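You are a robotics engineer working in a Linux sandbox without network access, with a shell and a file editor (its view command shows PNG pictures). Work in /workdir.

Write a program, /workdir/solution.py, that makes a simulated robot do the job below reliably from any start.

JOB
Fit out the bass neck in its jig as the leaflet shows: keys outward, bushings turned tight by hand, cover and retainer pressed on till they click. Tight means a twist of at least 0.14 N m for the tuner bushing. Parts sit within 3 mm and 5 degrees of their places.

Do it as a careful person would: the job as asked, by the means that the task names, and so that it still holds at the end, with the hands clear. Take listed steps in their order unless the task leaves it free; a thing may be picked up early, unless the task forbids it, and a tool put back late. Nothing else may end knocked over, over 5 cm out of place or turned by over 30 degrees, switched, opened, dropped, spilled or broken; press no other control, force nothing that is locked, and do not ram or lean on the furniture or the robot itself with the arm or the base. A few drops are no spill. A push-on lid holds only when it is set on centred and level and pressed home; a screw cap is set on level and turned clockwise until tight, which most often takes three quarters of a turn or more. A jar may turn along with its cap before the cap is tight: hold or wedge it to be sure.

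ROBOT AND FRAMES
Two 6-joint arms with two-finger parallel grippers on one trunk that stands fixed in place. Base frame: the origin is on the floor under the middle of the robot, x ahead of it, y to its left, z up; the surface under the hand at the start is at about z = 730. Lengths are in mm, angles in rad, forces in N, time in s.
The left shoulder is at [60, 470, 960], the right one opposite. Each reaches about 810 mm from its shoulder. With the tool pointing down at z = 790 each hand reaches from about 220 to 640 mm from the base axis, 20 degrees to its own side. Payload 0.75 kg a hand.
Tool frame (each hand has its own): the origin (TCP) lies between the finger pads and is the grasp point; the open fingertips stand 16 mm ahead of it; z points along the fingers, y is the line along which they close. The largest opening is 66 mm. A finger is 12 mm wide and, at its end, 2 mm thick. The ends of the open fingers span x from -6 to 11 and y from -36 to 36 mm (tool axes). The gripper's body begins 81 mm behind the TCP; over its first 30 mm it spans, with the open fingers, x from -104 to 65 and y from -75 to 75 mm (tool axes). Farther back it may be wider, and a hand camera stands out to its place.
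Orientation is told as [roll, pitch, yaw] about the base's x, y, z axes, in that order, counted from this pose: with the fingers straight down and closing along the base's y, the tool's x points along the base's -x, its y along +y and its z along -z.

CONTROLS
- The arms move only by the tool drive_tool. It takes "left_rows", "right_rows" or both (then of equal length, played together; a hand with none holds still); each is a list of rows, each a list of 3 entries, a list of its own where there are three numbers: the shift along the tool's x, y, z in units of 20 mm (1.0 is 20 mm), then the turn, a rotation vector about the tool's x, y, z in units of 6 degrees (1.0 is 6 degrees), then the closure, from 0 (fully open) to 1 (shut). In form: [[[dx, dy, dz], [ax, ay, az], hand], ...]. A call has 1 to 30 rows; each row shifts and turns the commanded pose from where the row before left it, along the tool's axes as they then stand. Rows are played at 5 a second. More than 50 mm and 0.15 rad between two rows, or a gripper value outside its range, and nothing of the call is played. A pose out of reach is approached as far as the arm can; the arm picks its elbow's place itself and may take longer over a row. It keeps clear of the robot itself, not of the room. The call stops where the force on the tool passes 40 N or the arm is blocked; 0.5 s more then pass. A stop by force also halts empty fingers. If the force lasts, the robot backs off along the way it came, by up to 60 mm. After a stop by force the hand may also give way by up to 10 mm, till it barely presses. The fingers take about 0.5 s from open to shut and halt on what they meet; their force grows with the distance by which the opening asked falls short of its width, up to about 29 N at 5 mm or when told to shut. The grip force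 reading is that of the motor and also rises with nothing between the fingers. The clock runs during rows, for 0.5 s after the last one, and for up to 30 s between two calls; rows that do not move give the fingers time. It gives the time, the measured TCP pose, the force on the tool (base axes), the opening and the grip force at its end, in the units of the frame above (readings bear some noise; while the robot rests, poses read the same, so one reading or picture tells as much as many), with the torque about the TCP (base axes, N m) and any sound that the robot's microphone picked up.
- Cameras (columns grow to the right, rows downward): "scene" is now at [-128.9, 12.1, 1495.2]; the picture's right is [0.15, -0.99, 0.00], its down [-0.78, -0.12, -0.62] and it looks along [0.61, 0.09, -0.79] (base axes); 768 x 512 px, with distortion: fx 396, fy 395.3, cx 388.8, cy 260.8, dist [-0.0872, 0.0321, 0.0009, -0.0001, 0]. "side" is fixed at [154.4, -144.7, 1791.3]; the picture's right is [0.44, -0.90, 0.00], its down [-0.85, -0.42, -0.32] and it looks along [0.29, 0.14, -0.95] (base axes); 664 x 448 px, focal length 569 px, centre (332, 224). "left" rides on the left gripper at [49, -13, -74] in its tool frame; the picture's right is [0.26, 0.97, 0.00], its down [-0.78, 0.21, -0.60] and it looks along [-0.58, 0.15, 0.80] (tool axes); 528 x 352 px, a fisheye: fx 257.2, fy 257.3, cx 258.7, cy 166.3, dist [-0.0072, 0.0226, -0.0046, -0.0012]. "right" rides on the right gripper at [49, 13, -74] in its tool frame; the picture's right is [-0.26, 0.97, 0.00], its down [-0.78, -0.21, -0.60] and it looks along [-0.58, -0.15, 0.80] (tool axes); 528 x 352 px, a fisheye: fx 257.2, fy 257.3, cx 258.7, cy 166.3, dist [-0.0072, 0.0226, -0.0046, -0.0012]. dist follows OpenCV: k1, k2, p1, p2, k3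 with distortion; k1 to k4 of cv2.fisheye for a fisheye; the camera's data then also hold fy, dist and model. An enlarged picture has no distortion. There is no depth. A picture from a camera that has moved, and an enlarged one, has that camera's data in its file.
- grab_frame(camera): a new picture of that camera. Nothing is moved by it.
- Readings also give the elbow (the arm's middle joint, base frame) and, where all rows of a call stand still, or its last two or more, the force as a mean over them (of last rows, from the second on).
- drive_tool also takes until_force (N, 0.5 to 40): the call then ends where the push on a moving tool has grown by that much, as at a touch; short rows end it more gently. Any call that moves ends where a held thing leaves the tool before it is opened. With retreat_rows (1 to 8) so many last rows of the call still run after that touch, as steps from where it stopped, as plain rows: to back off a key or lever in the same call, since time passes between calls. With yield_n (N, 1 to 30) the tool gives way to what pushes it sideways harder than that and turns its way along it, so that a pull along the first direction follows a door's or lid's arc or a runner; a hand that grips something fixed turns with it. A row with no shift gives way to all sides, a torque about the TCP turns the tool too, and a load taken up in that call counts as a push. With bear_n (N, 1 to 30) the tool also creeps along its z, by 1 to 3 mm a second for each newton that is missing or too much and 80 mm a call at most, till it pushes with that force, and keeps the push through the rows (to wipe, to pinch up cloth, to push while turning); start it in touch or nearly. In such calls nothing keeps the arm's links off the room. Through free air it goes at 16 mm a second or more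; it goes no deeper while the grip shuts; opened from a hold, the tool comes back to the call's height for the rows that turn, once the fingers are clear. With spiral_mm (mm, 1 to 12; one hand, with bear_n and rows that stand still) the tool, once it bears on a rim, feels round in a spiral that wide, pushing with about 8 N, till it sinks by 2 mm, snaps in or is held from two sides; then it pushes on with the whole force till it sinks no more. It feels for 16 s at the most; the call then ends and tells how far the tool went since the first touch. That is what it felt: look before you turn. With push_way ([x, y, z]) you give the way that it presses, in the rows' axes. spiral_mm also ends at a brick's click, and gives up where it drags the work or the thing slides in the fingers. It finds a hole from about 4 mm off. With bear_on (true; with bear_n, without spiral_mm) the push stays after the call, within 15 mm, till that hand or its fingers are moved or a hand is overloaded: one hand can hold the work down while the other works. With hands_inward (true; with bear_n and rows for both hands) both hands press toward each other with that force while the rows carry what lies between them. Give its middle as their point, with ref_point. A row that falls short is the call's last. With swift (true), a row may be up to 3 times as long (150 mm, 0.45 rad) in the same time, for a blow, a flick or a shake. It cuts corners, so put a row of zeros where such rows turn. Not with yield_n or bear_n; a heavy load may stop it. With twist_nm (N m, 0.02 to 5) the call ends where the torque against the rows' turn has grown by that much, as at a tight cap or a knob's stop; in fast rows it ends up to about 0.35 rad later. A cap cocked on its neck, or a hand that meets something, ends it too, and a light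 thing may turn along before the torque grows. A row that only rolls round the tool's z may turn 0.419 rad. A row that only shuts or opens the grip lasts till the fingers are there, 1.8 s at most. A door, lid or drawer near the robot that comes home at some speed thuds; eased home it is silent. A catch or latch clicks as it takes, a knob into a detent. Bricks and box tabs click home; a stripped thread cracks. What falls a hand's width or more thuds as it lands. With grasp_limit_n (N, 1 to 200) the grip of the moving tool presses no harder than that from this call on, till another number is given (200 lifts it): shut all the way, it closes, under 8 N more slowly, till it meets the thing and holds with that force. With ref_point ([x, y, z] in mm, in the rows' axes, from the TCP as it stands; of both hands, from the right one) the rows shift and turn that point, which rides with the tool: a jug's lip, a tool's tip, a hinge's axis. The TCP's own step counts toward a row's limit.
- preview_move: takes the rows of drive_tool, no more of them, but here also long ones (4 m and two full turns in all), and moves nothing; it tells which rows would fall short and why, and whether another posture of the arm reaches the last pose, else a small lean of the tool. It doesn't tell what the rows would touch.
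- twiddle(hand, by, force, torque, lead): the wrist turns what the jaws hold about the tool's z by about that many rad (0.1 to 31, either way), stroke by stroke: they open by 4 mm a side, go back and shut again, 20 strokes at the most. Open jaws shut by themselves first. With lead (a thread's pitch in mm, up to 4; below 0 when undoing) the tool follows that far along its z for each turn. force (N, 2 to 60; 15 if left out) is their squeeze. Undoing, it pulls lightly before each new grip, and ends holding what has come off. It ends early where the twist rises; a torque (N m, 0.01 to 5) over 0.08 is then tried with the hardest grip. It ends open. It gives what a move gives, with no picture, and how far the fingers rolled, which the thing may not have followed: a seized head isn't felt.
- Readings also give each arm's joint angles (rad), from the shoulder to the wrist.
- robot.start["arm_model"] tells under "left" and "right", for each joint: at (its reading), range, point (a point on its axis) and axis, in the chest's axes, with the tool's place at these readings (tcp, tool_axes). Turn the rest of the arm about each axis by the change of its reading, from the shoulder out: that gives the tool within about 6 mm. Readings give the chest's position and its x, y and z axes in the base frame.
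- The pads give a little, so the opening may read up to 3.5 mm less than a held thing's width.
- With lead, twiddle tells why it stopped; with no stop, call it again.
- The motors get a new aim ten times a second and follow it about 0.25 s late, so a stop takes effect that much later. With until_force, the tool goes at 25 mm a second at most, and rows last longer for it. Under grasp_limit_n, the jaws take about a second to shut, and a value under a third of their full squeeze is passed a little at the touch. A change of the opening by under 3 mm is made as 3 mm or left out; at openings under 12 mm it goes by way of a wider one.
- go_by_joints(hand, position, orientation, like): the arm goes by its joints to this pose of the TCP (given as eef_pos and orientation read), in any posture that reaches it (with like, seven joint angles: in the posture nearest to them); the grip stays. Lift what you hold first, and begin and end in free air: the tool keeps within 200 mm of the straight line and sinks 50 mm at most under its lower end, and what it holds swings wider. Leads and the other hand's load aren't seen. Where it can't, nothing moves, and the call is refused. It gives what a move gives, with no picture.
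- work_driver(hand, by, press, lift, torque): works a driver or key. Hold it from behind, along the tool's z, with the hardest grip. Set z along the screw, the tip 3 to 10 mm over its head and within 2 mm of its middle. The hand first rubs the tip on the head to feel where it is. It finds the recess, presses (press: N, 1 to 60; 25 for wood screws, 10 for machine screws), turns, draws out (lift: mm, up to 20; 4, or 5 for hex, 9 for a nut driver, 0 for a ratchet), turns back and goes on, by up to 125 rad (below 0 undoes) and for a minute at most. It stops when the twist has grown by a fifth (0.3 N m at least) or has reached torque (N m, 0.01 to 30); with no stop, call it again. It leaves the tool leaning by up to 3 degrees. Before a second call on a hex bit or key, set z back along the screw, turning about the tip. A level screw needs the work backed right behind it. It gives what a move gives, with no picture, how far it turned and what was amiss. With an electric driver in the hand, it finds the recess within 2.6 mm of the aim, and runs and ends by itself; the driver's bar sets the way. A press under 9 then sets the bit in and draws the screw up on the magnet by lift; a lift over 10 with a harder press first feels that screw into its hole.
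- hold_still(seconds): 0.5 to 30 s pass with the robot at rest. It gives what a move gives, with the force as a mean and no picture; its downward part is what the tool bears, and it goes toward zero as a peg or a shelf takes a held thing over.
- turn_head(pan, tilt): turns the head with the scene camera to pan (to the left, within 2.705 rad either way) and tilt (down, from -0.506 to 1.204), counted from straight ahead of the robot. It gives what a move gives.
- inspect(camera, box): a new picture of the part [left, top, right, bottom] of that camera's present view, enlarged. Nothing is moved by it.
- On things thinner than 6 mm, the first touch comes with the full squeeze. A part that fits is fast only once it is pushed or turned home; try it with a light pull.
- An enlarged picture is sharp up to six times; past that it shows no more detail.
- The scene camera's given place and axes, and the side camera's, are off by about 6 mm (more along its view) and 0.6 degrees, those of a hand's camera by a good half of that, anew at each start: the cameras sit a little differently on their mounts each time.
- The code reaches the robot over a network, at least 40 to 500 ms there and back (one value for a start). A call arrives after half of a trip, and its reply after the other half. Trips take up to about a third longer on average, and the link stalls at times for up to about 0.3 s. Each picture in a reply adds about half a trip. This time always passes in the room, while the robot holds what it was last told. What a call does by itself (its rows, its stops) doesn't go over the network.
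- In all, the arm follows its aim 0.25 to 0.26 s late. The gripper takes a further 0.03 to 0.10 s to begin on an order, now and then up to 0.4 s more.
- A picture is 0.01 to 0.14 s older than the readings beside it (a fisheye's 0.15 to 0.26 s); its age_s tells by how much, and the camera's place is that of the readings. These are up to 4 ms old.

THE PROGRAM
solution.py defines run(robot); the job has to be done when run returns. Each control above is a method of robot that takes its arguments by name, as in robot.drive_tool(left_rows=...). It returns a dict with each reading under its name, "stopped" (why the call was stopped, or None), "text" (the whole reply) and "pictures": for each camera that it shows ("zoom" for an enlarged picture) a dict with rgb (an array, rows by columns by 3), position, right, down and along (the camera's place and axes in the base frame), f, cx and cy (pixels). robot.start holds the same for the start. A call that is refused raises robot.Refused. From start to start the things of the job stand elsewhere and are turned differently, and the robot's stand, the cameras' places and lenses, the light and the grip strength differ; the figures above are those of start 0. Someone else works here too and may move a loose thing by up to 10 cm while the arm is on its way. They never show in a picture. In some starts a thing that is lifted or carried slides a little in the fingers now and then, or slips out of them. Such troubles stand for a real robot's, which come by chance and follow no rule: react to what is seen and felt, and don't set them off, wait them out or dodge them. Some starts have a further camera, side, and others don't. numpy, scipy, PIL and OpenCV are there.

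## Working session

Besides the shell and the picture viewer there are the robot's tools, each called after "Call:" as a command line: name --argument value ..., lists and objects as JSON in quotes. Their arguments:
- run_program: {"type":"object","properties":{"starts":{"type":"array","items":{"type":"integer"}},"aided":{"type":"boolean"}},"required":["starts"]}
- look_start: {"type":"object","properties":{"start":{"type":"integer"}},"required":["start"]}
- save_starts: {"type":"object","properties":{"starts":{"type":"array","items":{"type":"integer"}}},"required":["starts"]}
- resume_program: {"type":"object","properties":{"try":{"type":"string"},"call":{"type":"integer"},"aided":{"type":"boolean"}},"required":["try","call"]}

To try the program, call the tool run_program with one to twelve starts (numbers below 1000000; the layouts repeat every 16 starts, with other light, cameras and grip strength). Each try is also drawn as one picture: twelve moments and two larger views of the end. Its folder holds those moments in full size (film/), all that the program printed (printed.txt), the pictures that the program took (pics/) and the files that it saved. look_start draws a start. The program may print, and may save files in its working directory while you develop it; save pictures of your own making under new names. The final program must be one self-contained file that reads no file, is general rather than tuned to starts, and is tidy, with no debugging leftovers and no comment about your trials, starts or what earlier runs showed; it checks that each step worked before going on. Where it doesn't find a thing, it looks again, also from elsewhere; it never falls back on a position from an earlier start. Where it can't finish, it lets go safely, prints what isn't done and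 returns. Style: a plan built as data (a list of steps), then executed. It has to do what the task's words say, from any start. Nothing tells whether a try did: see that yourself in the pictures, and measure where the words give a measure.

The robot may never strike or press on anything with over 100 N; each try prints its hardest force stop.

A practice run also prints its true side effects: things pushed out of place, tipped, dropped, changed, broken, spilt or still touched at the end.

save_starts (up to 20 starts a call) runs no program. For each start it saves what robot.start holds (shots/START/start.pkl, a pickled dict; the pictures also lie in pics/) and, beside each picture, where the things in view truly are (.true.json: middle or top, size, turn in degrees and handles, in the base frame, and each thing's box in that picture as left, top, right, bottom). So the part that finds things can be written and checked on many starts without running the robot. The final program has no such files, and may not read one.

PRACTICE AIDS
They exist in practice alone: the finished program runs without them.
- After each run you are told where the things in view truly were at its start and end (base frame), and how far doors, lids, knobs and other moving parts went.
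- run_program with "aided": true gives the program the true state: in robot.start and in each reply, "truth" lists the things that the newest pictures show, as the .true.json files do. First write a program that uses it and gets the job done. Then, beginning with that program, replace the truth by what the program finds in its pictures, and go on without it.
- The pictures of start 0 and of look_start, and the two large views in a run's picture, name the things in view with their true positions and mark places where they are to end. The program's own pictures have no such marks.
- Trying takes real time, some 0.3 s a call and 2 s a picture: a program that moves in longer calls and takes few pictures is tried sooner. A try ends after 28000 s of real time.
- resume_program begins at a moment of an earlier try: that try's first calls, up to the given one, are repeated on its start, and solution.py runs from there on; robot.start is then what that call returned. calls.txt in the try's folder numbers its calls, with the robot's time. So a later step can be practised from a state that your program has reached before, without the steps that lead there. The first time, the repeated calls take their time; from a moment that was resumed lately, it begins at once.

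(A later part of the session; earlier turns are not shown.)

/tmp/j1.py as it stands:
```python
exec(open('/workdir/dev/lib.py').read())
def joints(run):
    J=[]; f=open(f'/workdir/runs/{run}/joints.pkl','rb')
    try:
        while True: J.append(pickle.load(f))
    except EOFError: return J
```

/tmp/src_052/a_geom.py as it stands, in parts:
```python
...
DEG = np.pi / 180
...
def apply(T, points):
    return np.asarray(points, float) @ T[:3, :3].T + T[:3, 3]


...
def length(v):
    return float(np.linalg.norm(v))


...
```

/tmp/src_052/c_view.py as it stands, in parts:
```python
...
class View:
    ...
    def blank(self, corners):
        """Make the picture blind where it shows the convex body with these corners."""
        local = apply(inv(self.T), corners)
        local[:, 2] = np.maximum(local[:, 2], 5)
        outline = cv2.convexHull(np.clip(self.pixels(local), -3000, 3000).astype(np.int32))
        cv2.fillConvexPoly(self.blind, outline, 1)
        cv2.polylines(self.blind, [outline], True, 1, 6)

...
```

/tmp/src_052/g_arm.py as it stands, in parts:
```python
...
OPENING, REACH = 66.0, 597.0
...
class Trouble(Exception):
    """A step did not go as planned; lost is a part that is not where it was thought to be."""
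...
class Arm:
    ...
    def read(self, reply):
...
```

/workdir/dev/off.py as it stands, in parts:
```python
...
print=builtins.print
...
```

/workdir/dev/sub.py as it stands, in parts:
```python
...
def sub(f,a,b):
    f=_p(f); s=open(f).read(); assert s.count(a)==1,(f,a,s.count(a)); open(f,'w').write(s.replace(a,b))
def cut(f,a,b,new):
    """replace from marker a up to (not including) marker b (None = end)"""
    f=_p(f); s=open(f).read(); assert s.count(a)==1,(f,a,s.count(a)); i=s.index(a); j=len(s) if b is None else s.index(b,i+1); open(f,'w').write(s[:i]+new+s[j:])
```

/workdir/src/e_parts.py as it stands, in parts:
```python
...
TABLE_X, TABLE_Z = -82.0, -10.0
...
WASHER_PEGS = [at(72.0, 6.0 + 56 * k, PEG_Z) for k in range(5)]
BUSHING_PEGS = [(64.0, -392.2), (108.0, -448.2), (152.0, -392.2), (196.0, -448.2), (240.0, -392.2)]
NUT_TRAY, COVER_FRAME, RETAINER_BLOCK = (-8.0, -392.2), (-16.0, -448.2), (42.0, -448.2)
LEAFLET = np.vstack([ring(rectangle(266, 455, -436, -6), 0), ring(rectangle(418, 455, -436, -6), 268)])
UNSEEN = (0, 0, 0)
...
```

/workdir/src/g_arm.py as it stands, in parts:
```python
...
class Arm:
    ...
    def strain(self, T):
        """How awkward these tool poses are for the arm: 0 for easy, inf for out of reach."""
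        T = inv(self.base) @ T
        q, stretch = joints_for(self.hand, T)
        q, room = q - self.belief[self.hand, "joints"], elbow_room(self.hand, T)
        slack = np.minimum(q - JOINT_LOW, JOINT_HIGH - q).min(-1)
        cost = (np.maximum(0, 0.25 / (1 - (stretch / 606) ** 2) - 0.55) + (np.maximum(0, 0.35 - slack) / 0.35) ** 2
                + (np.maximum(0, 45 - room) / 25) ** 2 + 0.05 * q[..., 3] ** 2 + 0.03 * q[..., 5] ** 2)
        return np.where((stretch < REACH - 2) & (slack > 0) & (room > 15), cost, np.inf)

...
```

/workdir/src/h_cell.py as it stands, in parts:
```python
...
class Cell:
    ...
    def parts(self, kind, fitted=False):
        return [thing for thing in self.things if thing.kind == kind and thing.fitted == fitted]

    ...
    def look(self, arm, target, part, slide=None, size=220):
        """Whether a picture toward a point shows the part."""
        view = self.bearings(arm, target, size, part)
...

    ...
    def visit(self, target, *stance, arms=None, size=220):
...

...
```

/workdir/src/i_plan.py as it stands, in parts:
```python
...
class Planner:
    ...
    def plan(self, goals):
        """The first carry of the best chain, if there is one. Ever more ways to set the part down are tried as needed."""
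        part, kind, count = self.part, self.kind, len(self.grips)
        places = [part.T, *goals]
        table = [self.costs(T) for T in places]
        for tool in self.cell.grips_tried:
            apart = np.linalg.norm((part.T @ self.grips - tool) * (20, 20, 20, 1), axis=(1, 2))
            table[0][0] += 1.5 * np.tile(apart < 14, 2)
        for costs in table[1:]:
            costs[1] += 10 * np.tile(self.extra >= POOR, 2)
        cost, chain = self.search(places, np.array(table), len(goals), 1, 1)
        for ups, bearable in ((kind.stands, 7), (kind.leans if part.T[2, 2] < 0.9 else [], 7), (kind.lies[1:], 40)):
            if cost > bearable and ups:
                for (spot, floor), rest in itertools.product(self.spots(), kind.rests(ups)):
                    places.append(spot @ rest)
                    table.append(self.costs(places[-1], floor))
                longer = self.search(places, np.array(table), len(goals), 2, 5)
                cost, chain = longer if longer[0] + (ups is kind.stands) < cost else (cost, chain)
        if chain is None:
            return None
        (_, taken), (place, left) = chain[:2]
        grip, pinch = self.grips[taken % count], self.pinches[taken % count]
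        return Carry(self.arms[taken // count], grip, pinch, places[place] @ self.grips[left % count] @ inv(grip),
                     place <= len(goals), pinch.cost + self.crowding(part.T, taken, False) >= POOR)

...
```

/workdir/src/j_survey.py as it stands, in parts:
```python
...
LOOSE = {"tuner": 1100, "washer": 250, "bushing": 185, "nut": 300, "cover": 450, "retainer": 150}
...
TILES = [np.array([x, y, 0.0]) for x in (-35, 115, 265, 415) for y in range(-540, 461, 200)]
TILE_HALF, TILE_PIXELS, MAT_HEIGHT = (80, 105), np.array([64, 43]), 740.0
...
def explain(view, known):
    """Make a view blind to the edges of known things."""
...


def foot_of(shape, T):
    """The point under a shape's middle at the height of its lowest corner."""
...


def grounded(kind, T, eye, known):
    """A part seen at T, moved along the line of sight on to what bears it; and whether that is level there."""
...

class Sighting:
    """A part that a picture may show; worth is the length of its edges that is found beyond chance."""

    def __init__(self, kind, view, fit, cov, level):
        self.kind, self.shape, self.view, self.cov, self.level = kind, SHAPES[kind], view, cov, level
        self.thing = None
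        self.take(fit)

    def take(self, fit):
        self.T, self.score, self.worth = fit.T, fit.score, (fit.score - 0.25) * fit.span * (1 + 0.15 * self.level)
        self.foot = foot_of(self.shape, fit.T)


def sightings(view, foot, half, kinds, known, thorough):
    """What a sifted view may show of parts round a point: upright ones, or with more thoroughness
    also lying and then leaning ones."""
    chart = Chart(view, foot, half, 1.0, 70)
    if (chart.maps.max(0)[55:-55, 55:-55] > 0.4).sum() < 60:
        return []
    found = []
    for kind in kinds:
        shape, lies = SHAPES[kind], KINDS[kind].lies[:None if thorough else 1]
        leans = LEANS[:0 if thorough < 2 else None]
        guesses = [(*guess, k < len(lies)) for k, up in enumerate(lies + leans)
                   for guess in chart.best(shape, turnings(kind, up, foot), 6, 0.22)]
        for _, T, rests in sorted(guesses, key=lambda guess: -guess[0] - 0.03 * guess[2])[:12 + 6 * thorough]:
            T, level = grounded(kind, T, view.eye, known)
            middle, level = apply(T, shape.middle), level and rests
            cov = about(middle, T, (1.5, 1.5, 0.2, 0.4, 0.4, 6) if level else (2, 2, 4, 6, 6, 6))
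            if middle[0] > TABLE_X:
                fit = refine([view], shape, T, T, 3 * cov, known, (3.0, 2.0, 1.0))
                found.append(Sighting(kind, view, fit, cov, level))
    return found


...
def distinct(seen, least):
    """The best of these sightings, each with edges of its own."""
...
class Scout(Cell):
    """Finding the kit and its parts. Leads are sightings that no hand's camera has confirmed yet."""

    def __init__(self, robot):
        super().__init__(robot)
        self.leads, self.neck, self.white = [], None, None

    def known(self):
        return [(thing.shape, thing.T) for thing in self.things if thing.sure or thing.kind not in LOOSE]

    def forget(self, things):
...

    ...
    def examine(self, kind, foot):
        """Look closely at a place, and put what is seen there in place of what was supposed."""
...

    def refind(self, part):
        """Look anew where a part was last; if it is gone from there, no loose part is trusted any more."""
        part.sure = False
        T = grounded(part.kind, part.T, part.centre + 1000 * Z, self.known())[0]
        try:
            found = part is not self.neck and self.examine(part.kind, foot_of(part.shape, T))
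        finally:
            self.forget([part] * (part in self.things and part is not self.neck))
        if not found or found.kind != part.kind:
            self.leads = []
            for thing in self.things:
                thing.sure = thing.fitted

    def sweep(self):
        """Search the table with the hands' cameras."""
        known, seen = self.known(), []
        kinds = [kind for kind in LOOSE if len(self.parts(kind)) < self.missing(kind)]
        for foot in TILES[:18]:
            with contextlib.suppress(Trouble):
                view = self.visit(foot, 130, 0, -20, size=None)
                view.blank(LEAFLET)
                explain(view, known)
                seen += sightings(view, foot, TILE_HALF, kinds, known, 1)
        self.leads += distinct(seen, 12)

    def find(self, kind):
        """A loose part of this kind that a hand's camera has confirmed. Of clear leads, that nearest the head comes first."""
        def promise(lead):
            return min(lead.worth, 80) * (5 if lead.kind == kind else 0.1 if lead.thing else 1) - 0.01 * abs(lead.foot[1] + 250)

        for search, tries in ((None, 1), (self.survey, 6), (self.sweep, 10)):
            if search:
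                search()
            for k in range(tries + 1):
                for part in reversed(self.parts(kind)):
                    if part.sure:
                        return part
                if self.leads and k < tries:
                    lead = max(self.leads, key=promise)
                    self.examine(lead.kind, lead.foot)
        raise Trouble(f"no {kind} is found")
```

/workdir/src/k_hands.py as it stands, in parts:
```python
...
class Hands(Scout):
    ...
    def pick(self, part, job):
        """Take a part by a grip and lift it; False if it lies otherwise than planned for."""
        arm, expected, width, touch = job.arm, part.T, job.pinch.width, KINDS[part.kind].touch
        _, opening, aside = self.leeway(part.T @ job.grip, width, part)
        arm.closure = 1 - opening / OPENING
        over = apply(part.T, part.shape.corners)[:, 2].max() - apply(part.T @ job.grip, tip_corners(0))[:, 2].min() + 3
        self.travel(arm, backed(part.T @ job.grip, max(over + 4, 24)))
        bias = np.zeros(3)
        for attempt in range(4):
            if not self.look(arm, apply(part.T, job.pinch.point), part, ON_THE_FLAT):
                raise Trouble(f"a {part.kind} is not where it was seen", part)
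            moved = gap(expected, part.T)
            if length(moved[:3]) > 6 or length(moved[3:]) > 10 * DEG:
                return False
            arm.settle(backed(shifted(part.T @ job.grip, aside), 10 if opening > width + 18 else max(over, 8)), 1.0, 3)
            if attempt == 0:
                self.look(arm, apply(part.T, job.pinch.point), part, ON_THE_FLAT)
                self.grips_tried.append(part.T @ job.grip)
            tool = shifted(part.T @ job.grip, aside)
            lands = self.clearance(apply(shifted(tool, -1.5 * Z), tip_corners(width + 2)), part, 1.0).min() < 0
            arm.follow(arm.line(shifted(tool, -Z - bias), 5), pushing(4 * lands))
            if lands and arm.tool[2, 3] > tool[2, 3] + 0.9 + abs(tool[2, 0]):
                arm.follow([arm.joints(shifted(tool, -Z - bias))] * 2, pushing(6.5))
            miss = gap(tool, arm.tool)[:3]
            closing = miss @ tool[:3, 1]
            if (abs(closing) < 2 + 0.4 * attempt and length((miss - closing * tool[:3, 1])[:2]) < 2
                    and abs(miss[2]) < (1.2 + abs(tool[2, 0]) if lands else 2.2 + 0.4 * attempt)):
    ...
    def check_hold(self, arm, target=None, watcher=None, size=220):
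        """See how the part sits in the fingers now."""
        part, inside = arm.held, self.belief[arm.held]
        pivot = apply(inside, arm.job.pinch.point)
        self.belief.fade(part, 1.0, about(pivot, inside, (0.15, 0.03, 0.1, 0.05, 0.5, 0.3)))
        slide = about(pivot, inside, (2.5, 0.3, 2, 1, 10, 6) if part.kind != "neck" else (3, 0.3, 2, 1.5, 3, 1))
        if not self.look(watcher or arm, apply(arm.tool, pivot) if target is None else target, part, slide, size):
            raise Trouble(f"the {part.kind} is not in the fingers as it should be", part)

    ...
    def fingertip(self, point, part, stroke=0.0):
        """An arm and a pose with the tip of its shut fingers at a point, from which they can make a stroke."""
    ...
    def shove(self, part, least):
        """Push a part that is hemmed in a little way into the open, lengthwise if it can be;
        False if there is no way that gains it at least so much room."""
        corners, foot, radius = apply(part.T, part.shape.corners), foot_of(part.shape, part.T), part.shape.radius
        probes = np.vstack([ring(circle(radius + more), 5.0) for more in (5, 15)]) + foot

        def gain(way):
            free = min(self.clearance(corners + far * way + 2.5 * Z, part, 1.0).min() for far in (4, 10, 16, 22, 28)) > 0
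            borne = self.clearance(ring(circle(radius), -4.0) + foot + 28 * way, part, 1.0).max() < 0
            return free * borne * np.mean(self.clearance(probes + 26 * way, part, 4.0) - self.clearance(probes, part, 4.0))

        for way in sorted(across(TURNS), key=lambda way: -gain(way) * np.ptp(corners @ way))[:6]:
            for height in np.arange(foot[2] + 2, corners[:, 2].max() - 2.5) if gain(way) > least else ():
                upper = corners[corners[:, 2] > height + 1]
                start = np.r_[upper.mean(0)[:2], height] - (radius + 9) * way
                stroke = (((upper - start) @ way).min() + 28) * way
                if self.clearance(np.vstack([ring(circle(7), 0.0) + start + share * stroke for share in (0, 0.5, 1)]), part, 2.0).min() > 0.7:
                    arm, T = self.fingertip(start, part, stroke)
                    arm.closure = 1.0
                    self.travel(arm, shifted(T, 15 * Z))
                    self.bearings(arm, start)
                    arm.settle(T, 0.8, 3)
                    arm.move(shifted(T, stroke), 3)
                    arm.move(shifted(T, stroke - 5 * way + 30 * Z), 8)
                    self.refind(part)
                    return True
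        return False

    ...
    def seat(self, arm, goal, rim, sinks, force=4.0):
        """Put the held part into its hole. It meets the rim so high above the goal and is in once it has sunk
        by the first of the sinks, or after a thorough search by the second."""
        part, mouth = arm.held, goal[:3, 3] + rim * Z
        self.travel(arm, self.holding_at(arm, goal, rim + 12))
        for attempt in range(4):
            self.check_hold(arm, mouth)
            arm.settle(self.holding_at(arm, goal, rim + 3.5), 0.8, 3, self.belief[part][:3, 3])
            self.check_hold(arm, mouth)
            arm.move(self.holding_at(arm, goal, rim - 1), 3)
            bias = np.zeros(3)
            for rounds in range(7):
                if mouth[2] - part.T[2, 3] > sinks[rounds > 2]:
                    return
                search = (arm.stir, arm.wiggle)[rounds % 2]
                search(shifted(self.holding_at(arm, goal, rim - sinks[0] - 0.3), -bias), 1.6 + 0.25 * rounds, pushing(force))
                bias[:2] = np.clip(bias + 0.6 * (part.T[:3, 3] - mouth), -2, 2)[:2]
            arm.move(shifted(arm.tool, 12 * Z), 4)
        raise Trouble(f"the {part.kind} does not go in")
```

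```bash
cd /workdir; cat > /tmp/j2.py <<'EOF'
exec(open('/tmp/j1.py').read())
for run,a,b in (('055_start334',493,501),('055_start326',195,200)):
  for j in joints(run):
    if a<=j['call']<=b: print(j['call'],j['by'],'q0',j['q0'],'q',j['q'],'to',j['path'][-1],len(j['path']))
exec(open('/workdir/dev/off.py').read()) if 0 else None
EOF
python3 /tmp/j2.py; cat dev/off.py | head -40; cat dev/fake.py | head -30; grep -c "out of reach, appr" runs/052_*/log.txt
```

```text
494 _dropping q0 [0.74 0.82 1.38 0.42 1.2  0.78] q [0.74 0.77 1.37 0.41 1.25 0.8 ] to [0.74 0.77 1.38 0.41 1.25 0.8 ] 4
495 _dropping q0 [0.74 0.77 1.37 0.41 1.25 0.8 ] q [ 0.9   0.54  1.59  0.04  1.18 -0.04] to [ 0.9   0.54  1.59  0.04  1.19 -0.04] 11
499 _dropping q0 [ 1.17  0.64  1.76 -0.81  0.89 -0.98] q [ 1.17  0.55  1.76 -0.76  0.95 -1.06] to [ 1.17  0.55  1.76 -0.76  0.96 -1.07] 6
196 _dropping q0 [ 1.    0.63  1.76 -1.02  0.87  2.06] q [ 0.87  0.97  0.94 -0.11  0.56  0.16] to [ 0.87  0.96  0.95 -0.11  0.56  0.17] 13
200 _dropping q0 [ 0.88  0.89  1.26 -1.34  0.05  1.1 ] q [ 0.88  0.76  1.26 -0.23  0.24 -0.01] to [ 0.88  0.81  1.26 -0.22  0.25 -0.02] 7
exec(open('/workdir/dev/lib.py').read()); exec(open('/workdir/dev/harness.py').read())
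print=builtins.print
class R: start=dict(t=0); Refused=None
def state(p): return restore(Proxy(R()),glob.glob('/workdir/runs/'+p)[0])
exec(open('/workdir/dev/off.py').read())
class Fake:
    """replays the k-th scene picture of a run and the tiles after it"""
    def __init__(s,run,k=-1):
        d=glob.glob(f'/workdir/runs/{run}')[0]; fs=sorted(glob.glob(d+'/pics/*.png'),key=lambda f:int(os.path.basename(f).split('_')[0]))
        i=[j for j,f in enumerate(fs) if 'scene' in f][k]; s.fs=[fs[i]]+[f for f in fs[i+1:] if 'zoom' in f][:24]
        s.start=pickle.load(open('/workdir/shots/10/start.pkl','rb')); s.Refused=None
    def turn_head(s,**k): return {'text':''}
    def grab_frame(s,camera): s.k=0; return {'text':'','pictures':{'scene':loadpic(s.fs[0])}}
    def inspect(s,**k): s.k+=1; return {'text':'','pictures':{'zoom':loadpic(s.fs[s.k])}}
runs/052_start208/log.txt:0
runs/052_start210/log.txt:0
runs/052_start211/log.txt:0
runs/052_start212/log.txt:0
runs/052_start214/log.txt:0
runs/052_start215/log.txt:0
runs/052_start216/log.txt:0
runs/052_start218/log.txt:0
runs/052_start219/log.txt:0
runs/052_start220/log.txt:0
runs/052_start221/log.txt:0
runs/052_start222/log.txt:0
```

```bash
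cd /workdir; cp -r src /tmp/src_055; python3 - <<'EOF'
exec(open('/workdir/dev/sub.py').read())
# lost parts: the width tells
sub('k_hands','''        if not self.look(watcher or arm, apply(arm.tool, pivot) if target is None else target, part, slide, size):
            raise Trouble(f"the {part.kind} is not in the fingers as it should be", part)''',
'''        if arm.width < arm.job.pinch.width - 4:
            raise Trouble(f"the {part.kind} has slipped from the fingers", part)
        if not self.look(watcher or arm, apply(arm.tool, pivot) if target is None else target, part, slide, size):
            raise Trouble(f"the {part.kind} is not in the fingers as it should be", part)''')
# holders
sub('e_parts','''LEAFLET = np''','''HOLDERS = {"washer": [T[:2, 3] for T in WASHER_PEGS], "bushing": BUSHING_PEGS, "nut": [NUT_TRAY],
           "cover": [COVER_FRAME], "retainer": [RETAINER_BLOCK]}
LEAFLET = np''')
sub('j_survey','''            if middle[0] > TABLE_X:
                fit''','''            if middle[0] > TABLE_X and not is_holder(kind, middle):
                fit''')
sub('j_survey','''class Sighting:''','''def is_holder(kind, middle):
    """Whether what looks like a part with its middle here is rather the holder of another kind."""
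    return any(length(middle[:2] - place) < 5 for other, places in HOLDERS.items() if other != kind for place in places)


class Sighting:''')
# tried grips
sub('k_hands','''        arm.closure = 1 - opening / OPENING
        over =''','''        arm.closure = 1 - opening / OPENING
        self.grips_tried.append(part.T @ job.grip)
        over =''')
sub('k_hands','''> 10 * DEG:
                return False''','''> 10 * DEG:
                self.grips_tried.pop()
                return False''')
sub('k_hands','''                self.grips_tried.append(part.T @ job.grip)
            tool =''','''            tool =''')
sub('i_plan','table[0][0] += 1.5 * np.tile(apart < 14, 2)','table[0][0] += 2.5 * np.tile(apart < 16, 2)')
sub('g_arm','''+ 0.05 * q[..., 3] ** 2 + 0.03 * q[..., 5] ** 2)''','''+ 0.03 * q[..., 5] ** 2
                + (0.05 + (np.maximum(0, 0.6 - q[..., 4]) / 0.2) ** 2) * q[..., 3] ** 2)''')
# shove must not end an attempt
sub('k_hands','''                    arm, T = self.fingertip(start, part, stroke)
                    arm.closure = 1.0''','''                    try:
                        arm, T = self.fingertip(start, part, stroke)
                    except Trouble:
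                        break
                    arm.closure = 1.0''')
# seat: blocked
sub('k_hands','''                    return
                search =''','''                    return
                if part.T[2, 3] - mouth[2] > 6:
                    self.mishap = goal[:3, 3]
                    raise Trouble(f"something is in the way of the {part.kind}")
                search =''')
# searching round a mishap
sub('j_survey','''Leads are sightings that no hand's camera has confirmed yet."""''','''Leads are sightings that no hand's camera has confirmed yet.
    A mishap is a place round which a stray part may lie."""''')
sub('j_survey','self.leads, self.neck, self.white = [], None, None','self.leads, self.neck, self.white, self.mishap = [], None, None, None')
cut('j_survey','    def refind(self, part):',None,'''    def refind(self, part):
        """Look anew where a part was last; if it is gone from there, no loose part is trusted any more."""
        part.sure = False
        foot = foot_of(part.shape, grounded(part.kind, part.T, part.centre + 1000 * Z, self.known())[0])
        try:
            found = part is not self.neck and self.examine(part.kind, foot)
        finally:
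            self.forget([part] * (part in self.things and part is not self.neck))
        if not found or found.kind != part.kind:
            self.leads, self.mishap = [], None if part is self.neck else foot
            for thing in self.things:
                thing.sure = thing.fitted

    def scan(self, foot, kinds):
        """What a hand's camera shows round a point, besides the things that are supposed to be there."""
        supposed = [(thing.shape, thing.T) for thing in self.things]
        try:
            view = self.visit(foot, 120, 0, -25, size=None)
        except Trouble:
            return []
        view.blank(LEAFLET)
        explain(view, supposed)
        return distinct(sightings(view, foot, TILE_HALF, kinds, supposed, 1), 12)

    def sweep(self, kind):
        """Search the table with the hands' cameras, till a part of this kind shows clearly."""
        for foot in sorted(TILES[:18], key=lambda foot: length(foot - HEAD_SPOT)):
            seen = self.scan(foot, [kind])
            self.leads += seen
            if any(one.score > 0.55 and one.worth > 70 for one in seen):
                break

    def look_round(self, kind):
        """Find the stray part at a mishap, before it gets in the way."""
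        foot, self.mishap = self.mishap, None
        return any(self.examine(kind, lead.foot) for lead in self.scan(foot, [kind])[:3])

    def find(self, kind):
        """A loose part of this kind that a hand's camera has confirmed. What lies near the head comes first."""
        def promise(lead):
            astray = length(((lead.foot - HEAD_SPOT) / (70, 120, 1))[:2]) < 1 and lead.worth > 35
            worth = 80 if astray else min(lead.worth, 80)
            return worth * (5 if lead.kind == kind else 0.1 if lead.thing else 1) - 0.01 * length(lead.foot - HEAD_SPOT)

        if self.mishap is not None and kind in LOOSE:
            self.look_round(kind)
        for search, tries in ((None, 1), (self.survey, 6), (lambda: self.sweep(kind), 5)):
            if search:
                search()
            for k in range(tries + 1):
                for part in reversed(self.parts(kind)):
                    if part.sure:
                        return part
                if self.leads and k < tries:
                    lead = max(self.leads, key=promise)
                    self.examine(lead.kind, lead.foot)
        raise Trouble(f"no {kind} is found")
''') if 0 else None
EOF
cat dev/sub.py
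```

```text
def _p(f): return '/workdir/'+(f if '.' in f else f'src/{f}.py')
def sub(f,a,b):
    f=_p(f); s=open(f).read(); assert s.count(a)==1,(f,a,s.count(a)); open(f,'w').write(s.replace(a,b))
def cut(f,a,b,new):
    """replace from marker a up to (not including) marker b (None = end)"""
    f=_p(f); s=open(f).read(); assert s.count(a)==1,(f,a,s.count(a)); i=s.index(a); j=len(s) if b is None else s.index(b,i+1); open(f,'w').write(s[:i]+new+s[j:])
```

```bash
cd /workdir; wc -l src/*.py; cat src/j_survey.py
```

```text
   122 src/a_geom.py
   142 src/b_shape.py
   175 src/c_view.py
    72 src/d_kin.py
   152 src/e_parts.py
    52 src/f_belief.py
   212 src/g_arm.py
   290 src/h_cell.py
   218 src/i_plan.py
   407 src/j_survey.py
   225 src/k_hands.py
   126 src/l_spanner.py
   237 src/m_job.py
    44 src/n_run.py
  2474 total
# ------------------------------------------------------------- finding things

# The kinds of loose parts, with about the area in square millimetres that each shows.
LOOSE = {"tuner": 1100, "washer": 250, "bushing": 185, "nut": 300, "cover": 450, "retainer": 150}
LEANS = [rz(2 * np.pi * k / n) @ ry(tilt * DEG) @ Z for tilt, n in ((18, 6), (36, 10)) for k in range(n)]
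TILES = [np.array([x, y, 0.0]) for x in (-35, 115, 265, 415) for y in range(-540, 461, 200)]
TILE_HALF, TILE_PIXELS, MAT_HEIGHT = (80, 105), np.array([64, 43]), 740.0


class Chart:
    """The edges of a view by their direction, laid out on a level grid a little above a point."""

    def __init__(self, view, foot, half, pixel, margin):
        self.view, self.centre, self.pixel = view, foot + 8 * Z, pixel
        self.half, self.margin = (np.array(half) / pixel).astype(int), int(margin / pixel)
        dx, dy = (cv2.Sobel(view.image, -1, *order) / 8 for order in ((1, 0), (0, 1)))
        xx, yy, xy = (dx * dx).sum(2), (dy * dy).sum(2), (dx * dy).sum(2)
        contrast = ((xx + yy) / 2 + np.hypot((xx - yy) / 2, xy)) / (2.5 + 0.05 * view.image.mean(2)) ** 2
        strength, angle = view.gate * contrast / (1 + contrast), np.arctan2(2 * xy, xx - yy)
        xs, ys = (np.arange(-n, n + 1) * pixel for n in self.half + self.margin)
        uv = view.project(self.centre + np.stack(np.meshgrid(xs, ys, 0.0, indexing="ij"), -1)[:, :, 0])
        slack = np.ones((1 + 2 * int(0.6 * pixel * view.f[0] / length(view.eye - self.centre) + 0.5),) * 2)
        maps = np.array([view.sample(uv, cv2.dilate(strength * np.maximum(np.cos(angle - k * np.pi / 4), 0) ** 2, slack))
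                         for k in range(8)])
        self.maps = (maps - 0.6 * maps.mean(0)) * view.within(uv)

    def scores(self, shape, T):
        """How well the edges fit a shape at T, for each shift on the grid; both main directions have to fit."""
        trace, eye = Trace(self.view, shape, T, most=90), self.view.eye
        rays = apply(T, trace.points) - eye
        cells = (eye + rays * (self.centre[2] - eye[2]) / rays[:, 2:] - self.centre)[:, :2] / self.pixel
        cells = np.clip(cells.round().astype(int) + self.margin, 0, 2 * self.margin)
        doubled = (trace.normals @ (1, 1j)) ** 2
        turns = (np.angle(doubled) * 4 / np.pi).round().astype(int) % 8
        crosswise = ((doubled * np.conj(doubled @ trace.span)).real < 0).astype(int)
        totals, (rows, columns) = np.zeros((2, *(2 * self.half + 1)), np.float32), 2 * self.half + 1
        for (i, j), k, half, span in zip(cells, turns, crosswise, trace.span):
            cv2.scaleAdd(self.maps[k, i:i + rows, j:j + columns], span, totals[half], totals[half])
        means = totals / (np.bincount(crosswise, trace.span, 2)[:, None, None] + 1e-6).astype(np.float32)
        return 0.7 * means.min(0) + 0.3 * means.max(0)

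    def best(self, shape, poses, count, least):
        """The best places for a shape in one of these poses, each with its score."""
        scores = np.array([self.scores(shape, T) for T in poses])
        top = scores.max(0)
        peaks = np.argwhere((top >= cv2.dilate(top, np.ones((13, 13)))) & (top > least))
        return [(top[i, j], shifted(poses[scores[:, i, j].argmax()], np.r_[((i, j) - self.half) * self.pixel, 0]))
                for i, j in sorted(peaks, key=lambda peak: -top[tuple(peak)])[:count]]


def outlines(view, shape, foot, half):
    """The best places for a large shape that lies flat near a point."""
    middle = shape.rows[:, :3].mean(0) * (1, 1, 0)
    poses = [at(*foot, turn) @ at(*-middle) for turn in np.arange(0, 360, 1.5) * DEG]
    return [T for _, T in Chart(view, foot, half, 4.0, 600).best(shape, poses, 3, 0.0)]


def narrowed(views, shape, T, cov, known=()):
    """A shape's fit to several views, one after the other."""
    backed = span = 0.0
    for view in views:
        fit = match(view, shape, T, cov + spread(0.2, 0.2, 0.02, 0.02), known)
        if fit.score > 0.4 and fit.span > 150:
            drive = (fit.information + np.linalg.inv(3 * cov)) @ gap(T, fit.T)
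            cov = np.linalg.inv(np.linalg.inv(cov) + fit.information)
            T = nudged(T, cov @ drive)
        backed, span = backed + fit.score * fit.span, span + fit.span
    return Fit(T, np.linalg.inv(cov), backed / (span + 1e-9), span)


def turnings(kind, up, foot):
    """Poses of a shape that rests at a point, turned all round in steps that suit its size."""
    shape = SHAPES[kind]
    period = 2 * np.pi / (KINDS[kind].folds if abs(up[2]) == 1 else 1)
    count = int(np.ceil(period / np.clip(4 / shape.radius, 3 * DEG, 20 * DEG)))
    return [at(*foot, period * k / count) @ resting(shape, up) for k in range(count)]


def square(size):
    return np.ones((2 * int(size / 2) + 1,) * 2, np.uint8)


def shades(view):
    """How grey and how black each pixel is, as the parts look from afar."""
    logs = np.log(view.image + 14)
    tint = logs - logs.mean(2, keepdims=True)
    return (1 / (1 + ((tint * tint).sum(2) / 0.15 ** 2) ** 3),
            (tint[..., 0] > tint[..., 1]) / (1 + (view.image.max(2) / 55) ** 8))


def sift(view, foot):
    """Keep only the edges beside grey or black."""
    scale = view.f[0] / length(view.eye - foot)
    odd = cv2.erode(np.maximum(*shades(view)).astype(np.float32), np.ones((int(0.5 * scale + 1),) * 2))
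    view.gate = cv2.dilate(odd, np.ones((2 * int(1.2 * scale + 0.5) + 1,) * 2))


def explain(view, known):
    """Make a view blind to the edges of known things."""
    for shape, T in known:
        trace = Trace(view, shape, T, [other for other in known if other[1] is not T], 4000)
        along = trace.normals[:, ::-1] * (1, -1) * trace.scale[:, None] * shape.step * 0.6
        cv2.polylines(view.blind, np.stack([trace.uv - along, trace.uv + along], 1).round().astype(np.int32), False, 1, 3)


def foot_of(shape, T):
    """The point under a shape's middle at the height of its lowest corner."""
    return np.r_[apply(T, shape.middle)[:2], apply(T, shape.corners)[:, 2].min()]


def grounded(kind, T, eye, known):
    """A part seen at T, moved along the line of sight on to what bears it; and whether that is level there."""
    shape = SHAPES[kind]
    middle, foot = apply(T, shape.middle), foot_of(shape, T)[2]
    levels = [place[2, 3] + top for other, place in known if other is SHAPES["neck"] for top in (BOARD_Z, HEAD_Z)]
    for level in sorted(levels + [PLATE_Z, POCKET_Z, 0.0, TABLE_Z] + [PEG_Z] * (kind == "washer"), reverse=True):
        shift = (eye - middle) * (level - foot) / (eye - middle)[2]
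        under = np.r_[(middle + shift)[:2], level - 0.5]
        if any(other.inside(apply(inv(place), [under]))[0] for other, place in known):
            break
    return shifted(T, shift), np.abs(under[[0, 0, 1, 1]] - MAT).min() > 0.7 * shape.radius


def is_holder(kind, middle):
    """Whether what looks like a part with its middle here is rather the holder of another kind."""
    return any(length(middle[:2] - place) < 5 for other, places in HOLDERS.items() if other != kind for place in places)


class Sighting:
    """A part that a picture may show; worth is the length of its edges that is found beyond chance."""

    def __init__(self, kind, view, fit, cov, level):
        self.kind, self.shape, self.view, self.cov, self.level = kind, SHAPES[kind], view, cov, level
        self.thing = None
        self.take(fit)

    def take(self, fit):
        self.T, self.score, self.worth = fit.T, fit.score, (fit.score - 0.25) * fit.span * (1 + 0.15 * self.level)
        self.foot = foot_of(self.shape, fit.T)


def sightings(view, foot, half, kinds, known, thorough):
    """What a sifted view may show of parts round a point: upright ones, or with more thoroughness
    also lying and then leaning ones."""
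    chart = Chart(view, foot, half, 1.0, 70)
    if (chart.maps.max(0)[55:-55, 55:-55] > 0.4).sum() < 60:
        return []
    found = []
    for kind in kinds:
        shape, lies = SHAPES[kind], KINDS[kind].lies[:None if thorough else 1]
        leans = LEANS[:0 if thorough < 2 else None]
        guesses = [(*guess, k < len(lies)) for k, up in enumerate(lies + leans)
                   for guess in chart.best(shape, turnings(kind, up, foot), 6, 0.22)]
        for _, T, rests in sorted(guesses, key=lambda guess: -guess[0] - 0.03 * guess[2])[:12 + 6 * thorough]:
            T, level = grounded(kind, T, view.eye, known)
            middle, level = apply(T, shape.middle), level and rests
            cov = about(middle, T, (1.5, 1.5, 0.2, 0.4, 0.4, 6) if level else (2, 2, 4, 6, 6, 6))
            if middle[0] > TABLE_X and not is_holder(kind, middle):
                fit = refine([view], shape, T, T, 3 * cov, known, (3.0, 2.0, 1.0))
                found.append(Sighting(kind, view, fit, cov, level))
    return found


def patches(view, foot, half, known, wanted):
    """Grey or black patches that nothing known accounts for, each taken for the likeliest kind of part."""
    scale, odd = view.f[0] / length(view.eye - foot), np.maximum(*shades(view)) > 0.5
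    for shape, T in known:
        for _, _, corners in shape.solids[3 * (shape is SHAPES["kit"]):]:
            view.blank(apply(T, corners))
    odd = (odd & (cv2.dilate(view.blind, square(3 * scale)) == 0)).astype(np.uint8)
    odd = cv2.morphologyEx(cv2.morphologyEx(odd, cv2.MORPH_CLOSE, square(scale)), cv2.MORPH_OPEN, square(2.5 * scale))
    count, labels = cv2.connectedComponents(cv2.dilate(odd, square(8 * scale)))
    found = []
    for rows, columns in (np.nonzero((labels == k) & (odd > 0)) for k in range(1, count)):
        area, black = len(rows) / scale ** 2, np.median(view.image[rows, columns].max(1)) < 60
        kind = min(LOOSE, key=lambda kind: abs(np.log(area / LOOSE[kind])) - 0.5 * (black and kind == "cover") - (kind in wanted))
        shape, ray = SHAPES[kind], view.T[:3, :3] @ np.r_[((columns.mean(), rows.mean()) - view.c) / view.f, 1]
        middle = view.eye + ray * (0.5 * shape.middle[2] - view.eye[2]) / ray[2]
        if area > 60 and (np.abs(middle - foot)[:2] < half).all() and middle[0] > MAT[0]:
            fit = Fit(at(*(middle - shape.middle)[:2], 0), None, 0.5, min(1.3 * area, 200))
            found.append(Sighting(kind, view, fit, spread(5, 5, 5, 5), False))
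    return found


def distinct(seen, least):
    """The best of these sightings, each with edges of its own."""
    kept = []
    for one in sorted(seen, key=lambda one: -one.worth):
        if one.worth > least:
            eye = one.view.eye
            points = apply(one.T, one.shape.showing(apply(inv(one.T), eye))[::3, :3])
            taken = [other.shape.hides(apply(inv(other.T), points + (points - eye) * 0.2), apply(inv(other.T), eye), 1.5)
                     for other in kept]
            if np.sum(taken, 0).astype(bool).mean() < 0.3:
                kept.append(one)
    return kept


def credible(one, views, known, least):
    """Whether a sighting lies where a part can lie, and edges of all directions back it up in views
    whose cameras may each be a little off."""
    corners = apply(one.T, one.shape.corners)
    sunk = one.T[2, 2] < 0.97 and min(shape.clearance(apply(inv(T), corners), 1.0).min() for shape, T in known) < -2.5
    if sunk or one.worth < 60 or one.score < least - 0.12 or one.foot[0] < TABLE_X:
        return False
    slack = spread(1.5, 1.5, 0.3, 0.3) * (one.shape.radius / 35) ** 2
    traces = [Trace(view, one.shape, match(view, one.shape, one.T, slack, known).T, known) for view in views]
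    traces, weakest = [trace for trace in traces if len(trace.uv)], []
    for trace in traces:
        facing = (trace.normals @ np.array(across(TURNS[:12]))[:, :2].T) ** 2 * trace.span[:, None]
        weakest.append((trace.support() @ facing / (facing.sum(0) + 1e-9)).min())
    score = rate(traces)[0]
    return score > least and np.mean(weakest) > 0.6 * score


def identified(views, foot, expected, others, known):
    """The part that several views show best round a point, be it of the expected kind or of another."""
    seen = []
    for kinds in ([expected], others):
        guesses = [one for view in views for one in sightings(view, foot, (25, 25), kinds, known, 2)]
        for one in sorted(guesses, key=lambda one: -one.worth)[:14]:
            fits = [refine(views, one.shape, one.T, one.T, 6 * one.cov, known, (12.0, 8.0, 5.0, 3.0, 1.5)[k:]) for k in (0, 3)]
            one.take(max((narrowed(views, one.shape, fit.T, 0.1 * one.cov, known) for fit in fits), key=lambda fit: fit.score))
            if credible(one, views, known, FAINTEST[one.kind] + 0.08 if one.kind == expected else 0.53):
                seen.append(one)
        seen.sort(key=lambda one: -one.worth * (1.5 if one.kind == expected else 1))
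        if seen and (seen[0].score > 0.55 or seen[0].worth > 200):
            break
    return seen


class Scout(Cell):
    """Finding the kit and its parts. Leads are sightings that no hand's camera has confirmed yet.
    A mishap is a place round which a stray part may lie."""

    def __init__(self, robot):
        super().__init__(robot)
        self.leads, self.neck, self.white, self.mishap = [], None, None, None

    def known(self):
        return [(thing.shape, thing.T) for thing in self.things if thing.sure or thing.kind not in LOOSE]

    def forget(self, things):
        for thing in things:
            self.things.remove(thing)
            self.belief.forget(thing)

    def kit_fit(self, views, T, cov):
        return narrowed(views, self.kit.shape, T, cov, [(shape, T @ place) for shape, place in self.known()[1:]])

    def overview(self):
        """Find the kit with the head's camera; gives the whole picture and its enlarged tiles in the kit's frame,
        with their colours set so that the jig's plate is a light grey."""
        before = [] if self.kit_place is None else [self.kit_place]
        for pan, tilt in ((0.0, 0.95), (0.3, 0.85), (-0.3, 0.85)):
            self.robot.turn_head(pan=pan, tilt=tilt)
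            whole = View(self.robot.grab_frame(camera="scene")["pictures"]["scene"])
            places = before + outlines(whole, self.kit.shape, np.array([500, 0, MAT_HEIGHT]), (350, 450))
            fit = max((self.kit_fit([whole], T, spread(8, 8, 0.8, 1.5)) for T in places), key=lambda fit: fit.score)
            if fit.score > (0.3 if before else 0.45):
                break
        else:
            raise Trouble("the jig is not seen")
        views = [whole]
        for foot in TILES:
            middle = np.clip(whole.project(apply(fit.T, foot + 8 * Z)), TILE_PIXELS, whole.size - TILE_PIXELS)
            box = np.r_[middle - TILE_PIXELS, middle + TILE_PIXELS].round().astype(int)
            views.append(View(self.robot.inspect(camera="scene", box=box.tolist())["pictures"]["zoom"]))
        T = self.kit_fit(views + views, fit.T, spread(4, 6, 0.6, 0.6)).T
        upright = rot(np.cross(T[:3, 2], Z))
        self.place_kit(pose(upright @ T[:3, :3], whole.eye + upright @ (T[:3, 3] - whole.eye)))
        for view in views:
            view.T = inv(T) @ view.T
        if self.white is None:
            self.white = np.median(whole.sample(whole.project([(JIG_X, y, PLATE_Z) for y in range(-320, -190, 5)])), 0)
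        for view in views:
            view.image *= 205 / self.white
        return views

    def place_kit(self, T):
        """Tell the arms where the kit stands, unless they know that already."""
        if self.kit_place is None or length(gap(self.kit_place, T) * (1, 1, 0, 0, 0, 400)) > 4:
            self.kit_place = T
            for arm in self.arms.values():
                arm.start_over(inv(T))

    def place_neck(self, views):
        """Find the neck: flat on the mat, or else on whatever it has come to rest on."""
        shape, fits = SHAPES["neck"], []
        for height, doubts in ((0, (4, 4, 0.02, 0.003, 0.01, 1)), *((height, (5, 5, 8, 2, 8, 1)) for height in (20, 0, 40, 60))):
            fits += [narrowed(views, shape, T, about(apply(T, shape.middle), T, doubts), self.known()[:1])
                     for T in outlines(views[0], shape, np.array([60, 0, height]), (220, 160))]
            fit = max(fits, key=lambda fit: fit.score)
            if fit.score > 0.7:
                break
        if fit.score < 0.45:
            raise Trouble("the neck is not seen")
        flat = abs(fit.T[2, 3]) < 1 and fit.T[2, 2] > np.cos(DEG)
        cov = spread(0.5, 0.1, 0.02, 0.1) if flat else spread(1, 1, 0.3, 0.15)
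        if self.neck is None:
            self.neck = Thing("neck", self.belief, fit.T, cov)
            self.things.append(self.neck)
        self.neck.put(at(*fit.T[:2, 3], 0, yaw_of(fit.T)) if flat else fit.T, cov)
        self.neck.sure = True

    def survey(self):
        """Park the arms and find anew where the loose parts lie."""
        self.park_both()
        views = self.overview()
        self.forget([thing for thing in self.things if thing.kind in LOOSE and not thing.fitted])
        if self.neck is None or not self.neck.fitted:
            self.place_neck(views)
        known, seen = self.known(), []
        for view, foot in zip(views[1:], TILES):
            for corners in [LEAFLET] + [apply(self.neck.T, solid[2]) for solid in self.neck.shape.solids]:
                view.blank(corners)
            sift(view, foot)
            explain(view, known)
            seen += sightings(view, foot, TILE_HALF, list(filter(self.missing, LOOSE)), known, 0)
        seen = distinct(seen, 12)
        known += [(one.shape, one.T) for one in seen if one.worth > 45]
        wanted = [kind for kind in LOOSE if sum(one.kind == kind and one.worth > 45 for one in seen) < self.missing(kind)]
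        for view, foot in zip(views[1:], TILES):
            seen += patches(view, foot, TILE_HALF, known, wanted)
        seen = distinct(seen, 12)
        self.leads = seen
        for kind in LOOSE:
            for one in [one for one in seen if one.kind == kind and one.worth > 35][:self.missing(kind)]:
                one.thing = Thing(kind, self.belief, one.T, one.cov)
                self.things.append(one.thing)
        for arm in self.arms.values():
            if not arm.oriented:
                self.orient(arm)

    def missing(self, kind):
        return KINDS[kind].count - len(self.parts(kind, True))

    def unconfirmed(self):
        return [kind for kind in LOOSE if sum(part.sure for part in self.parts(kind)) < self.missing(kind)]

    def examine(self, kind, foot):
        """Look closely at a place, and put what is seen there in place of what was supposed."""
        known, views = self.known(), []
        for swing, tilt in ((0, -10), (75, 15)):
            views.append(self.visit(foot + 10 * Z, 60 + 0.6 * SHAPES[kind].radius, swing, tilt))
            explain(views[-1], known)
            if len(views) == 1:
                seen = sorted(sightings(views[0], foot, (15, 15), [kind], known, 1), key=lambda one: -one.worth)
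                if seen and seen[0].level and seen[0].score > 0.55 and seen[0].worth > 80 and not any(
                        one.worth > 0.75 * seen[0].worth and abs(one.T[2, 2] - seen[0].T[2, 2]) > 0.1 for one in seen):
                    break
        else:
            seen = identified(views, foot, kind, [other for other in self.unconfirmed() if other != kind], known)
        spots = [foot] + [one.foot for one in seen[:1]]
        spent = [lead for lead in self.leads if min(length((lead.foot - spot)[:2]) for spot in spots) < 12]
        self.leads = [lead for lead in self.leads if lead not in spent]
        self.forget([lead.thing for lead in spent if lead.thing])
        for one in seen[:1]:
            part = Thing(one.kind, self.belief, one.T, one.cov * (1.0 if one.level else 0.1))
            self.things.append(part)
            self.aim_view(views[-1])
            part.sure = self.measure(views[-1], part, FAINTEST[part.kind]).found
            if part.sure:
                return part
            self.forget([part])

    def refind(self, part):
        """Look anew where a part was last; if it is gone from there, no loose part is trusted any more."""
        part.sure = False
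        T = grounded(part.kind, part.T, part.centre + 1000 * Z, self.known())[0]
        try:
            found = part is not self.neck and self.examine(part.kind, foot_of(part.shape, T))
        finally:
            self.forget([part] * (part in self.things and part is not self.neck))
        if not found or found.kind != part.kind:
            self.leads = []
            for thing in self.things:
                thing.sure = thing.fitted

    def sweep(self):
        """Search the table with the hands' cameras."""
        known, seen = self.known(), []
        kinds = [kind for kind in LOOSE if len(self.parts(kind)) < self.missing(kind)]
        for foot in TILES[:18]:
            with contextlib.suppress(Trouble):
                view = self.visit(foot, 130, 0, -20, size=None)
                view.blank(LEAFLET)
                explain(view, known)
                seen += sightings(view, foot, TILE_HALF, kinds, known, 1)
        self.leads += distinct(seen, 12)

    def find(self, kind):
        """A loose part of this kind that a hand's camera has confirmed. Of clear leads, that nearest the head comes first."""
        def promise(lead):
            return min(lead.worth, 80) * (5 if lead.kind == kind else 0.1 if lead.thing else 1) - 0.01 * abs(lead.foot[1] + 250)

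        for search, tries in ((None, 1), (self.survey, 6), (self.sweep, 10)):
            if search:
                search()
            for k in range(tries + 1):
                for part in reversed(self.parts(kind)):
                    if part.sure:
                        return part
                if self.leads and k < tries:
                    lead = max(self.leads, key=promise)
                    self.examine(lead.kind, lead.foot)
        raise Trouble(f"no {kind} is found")
```

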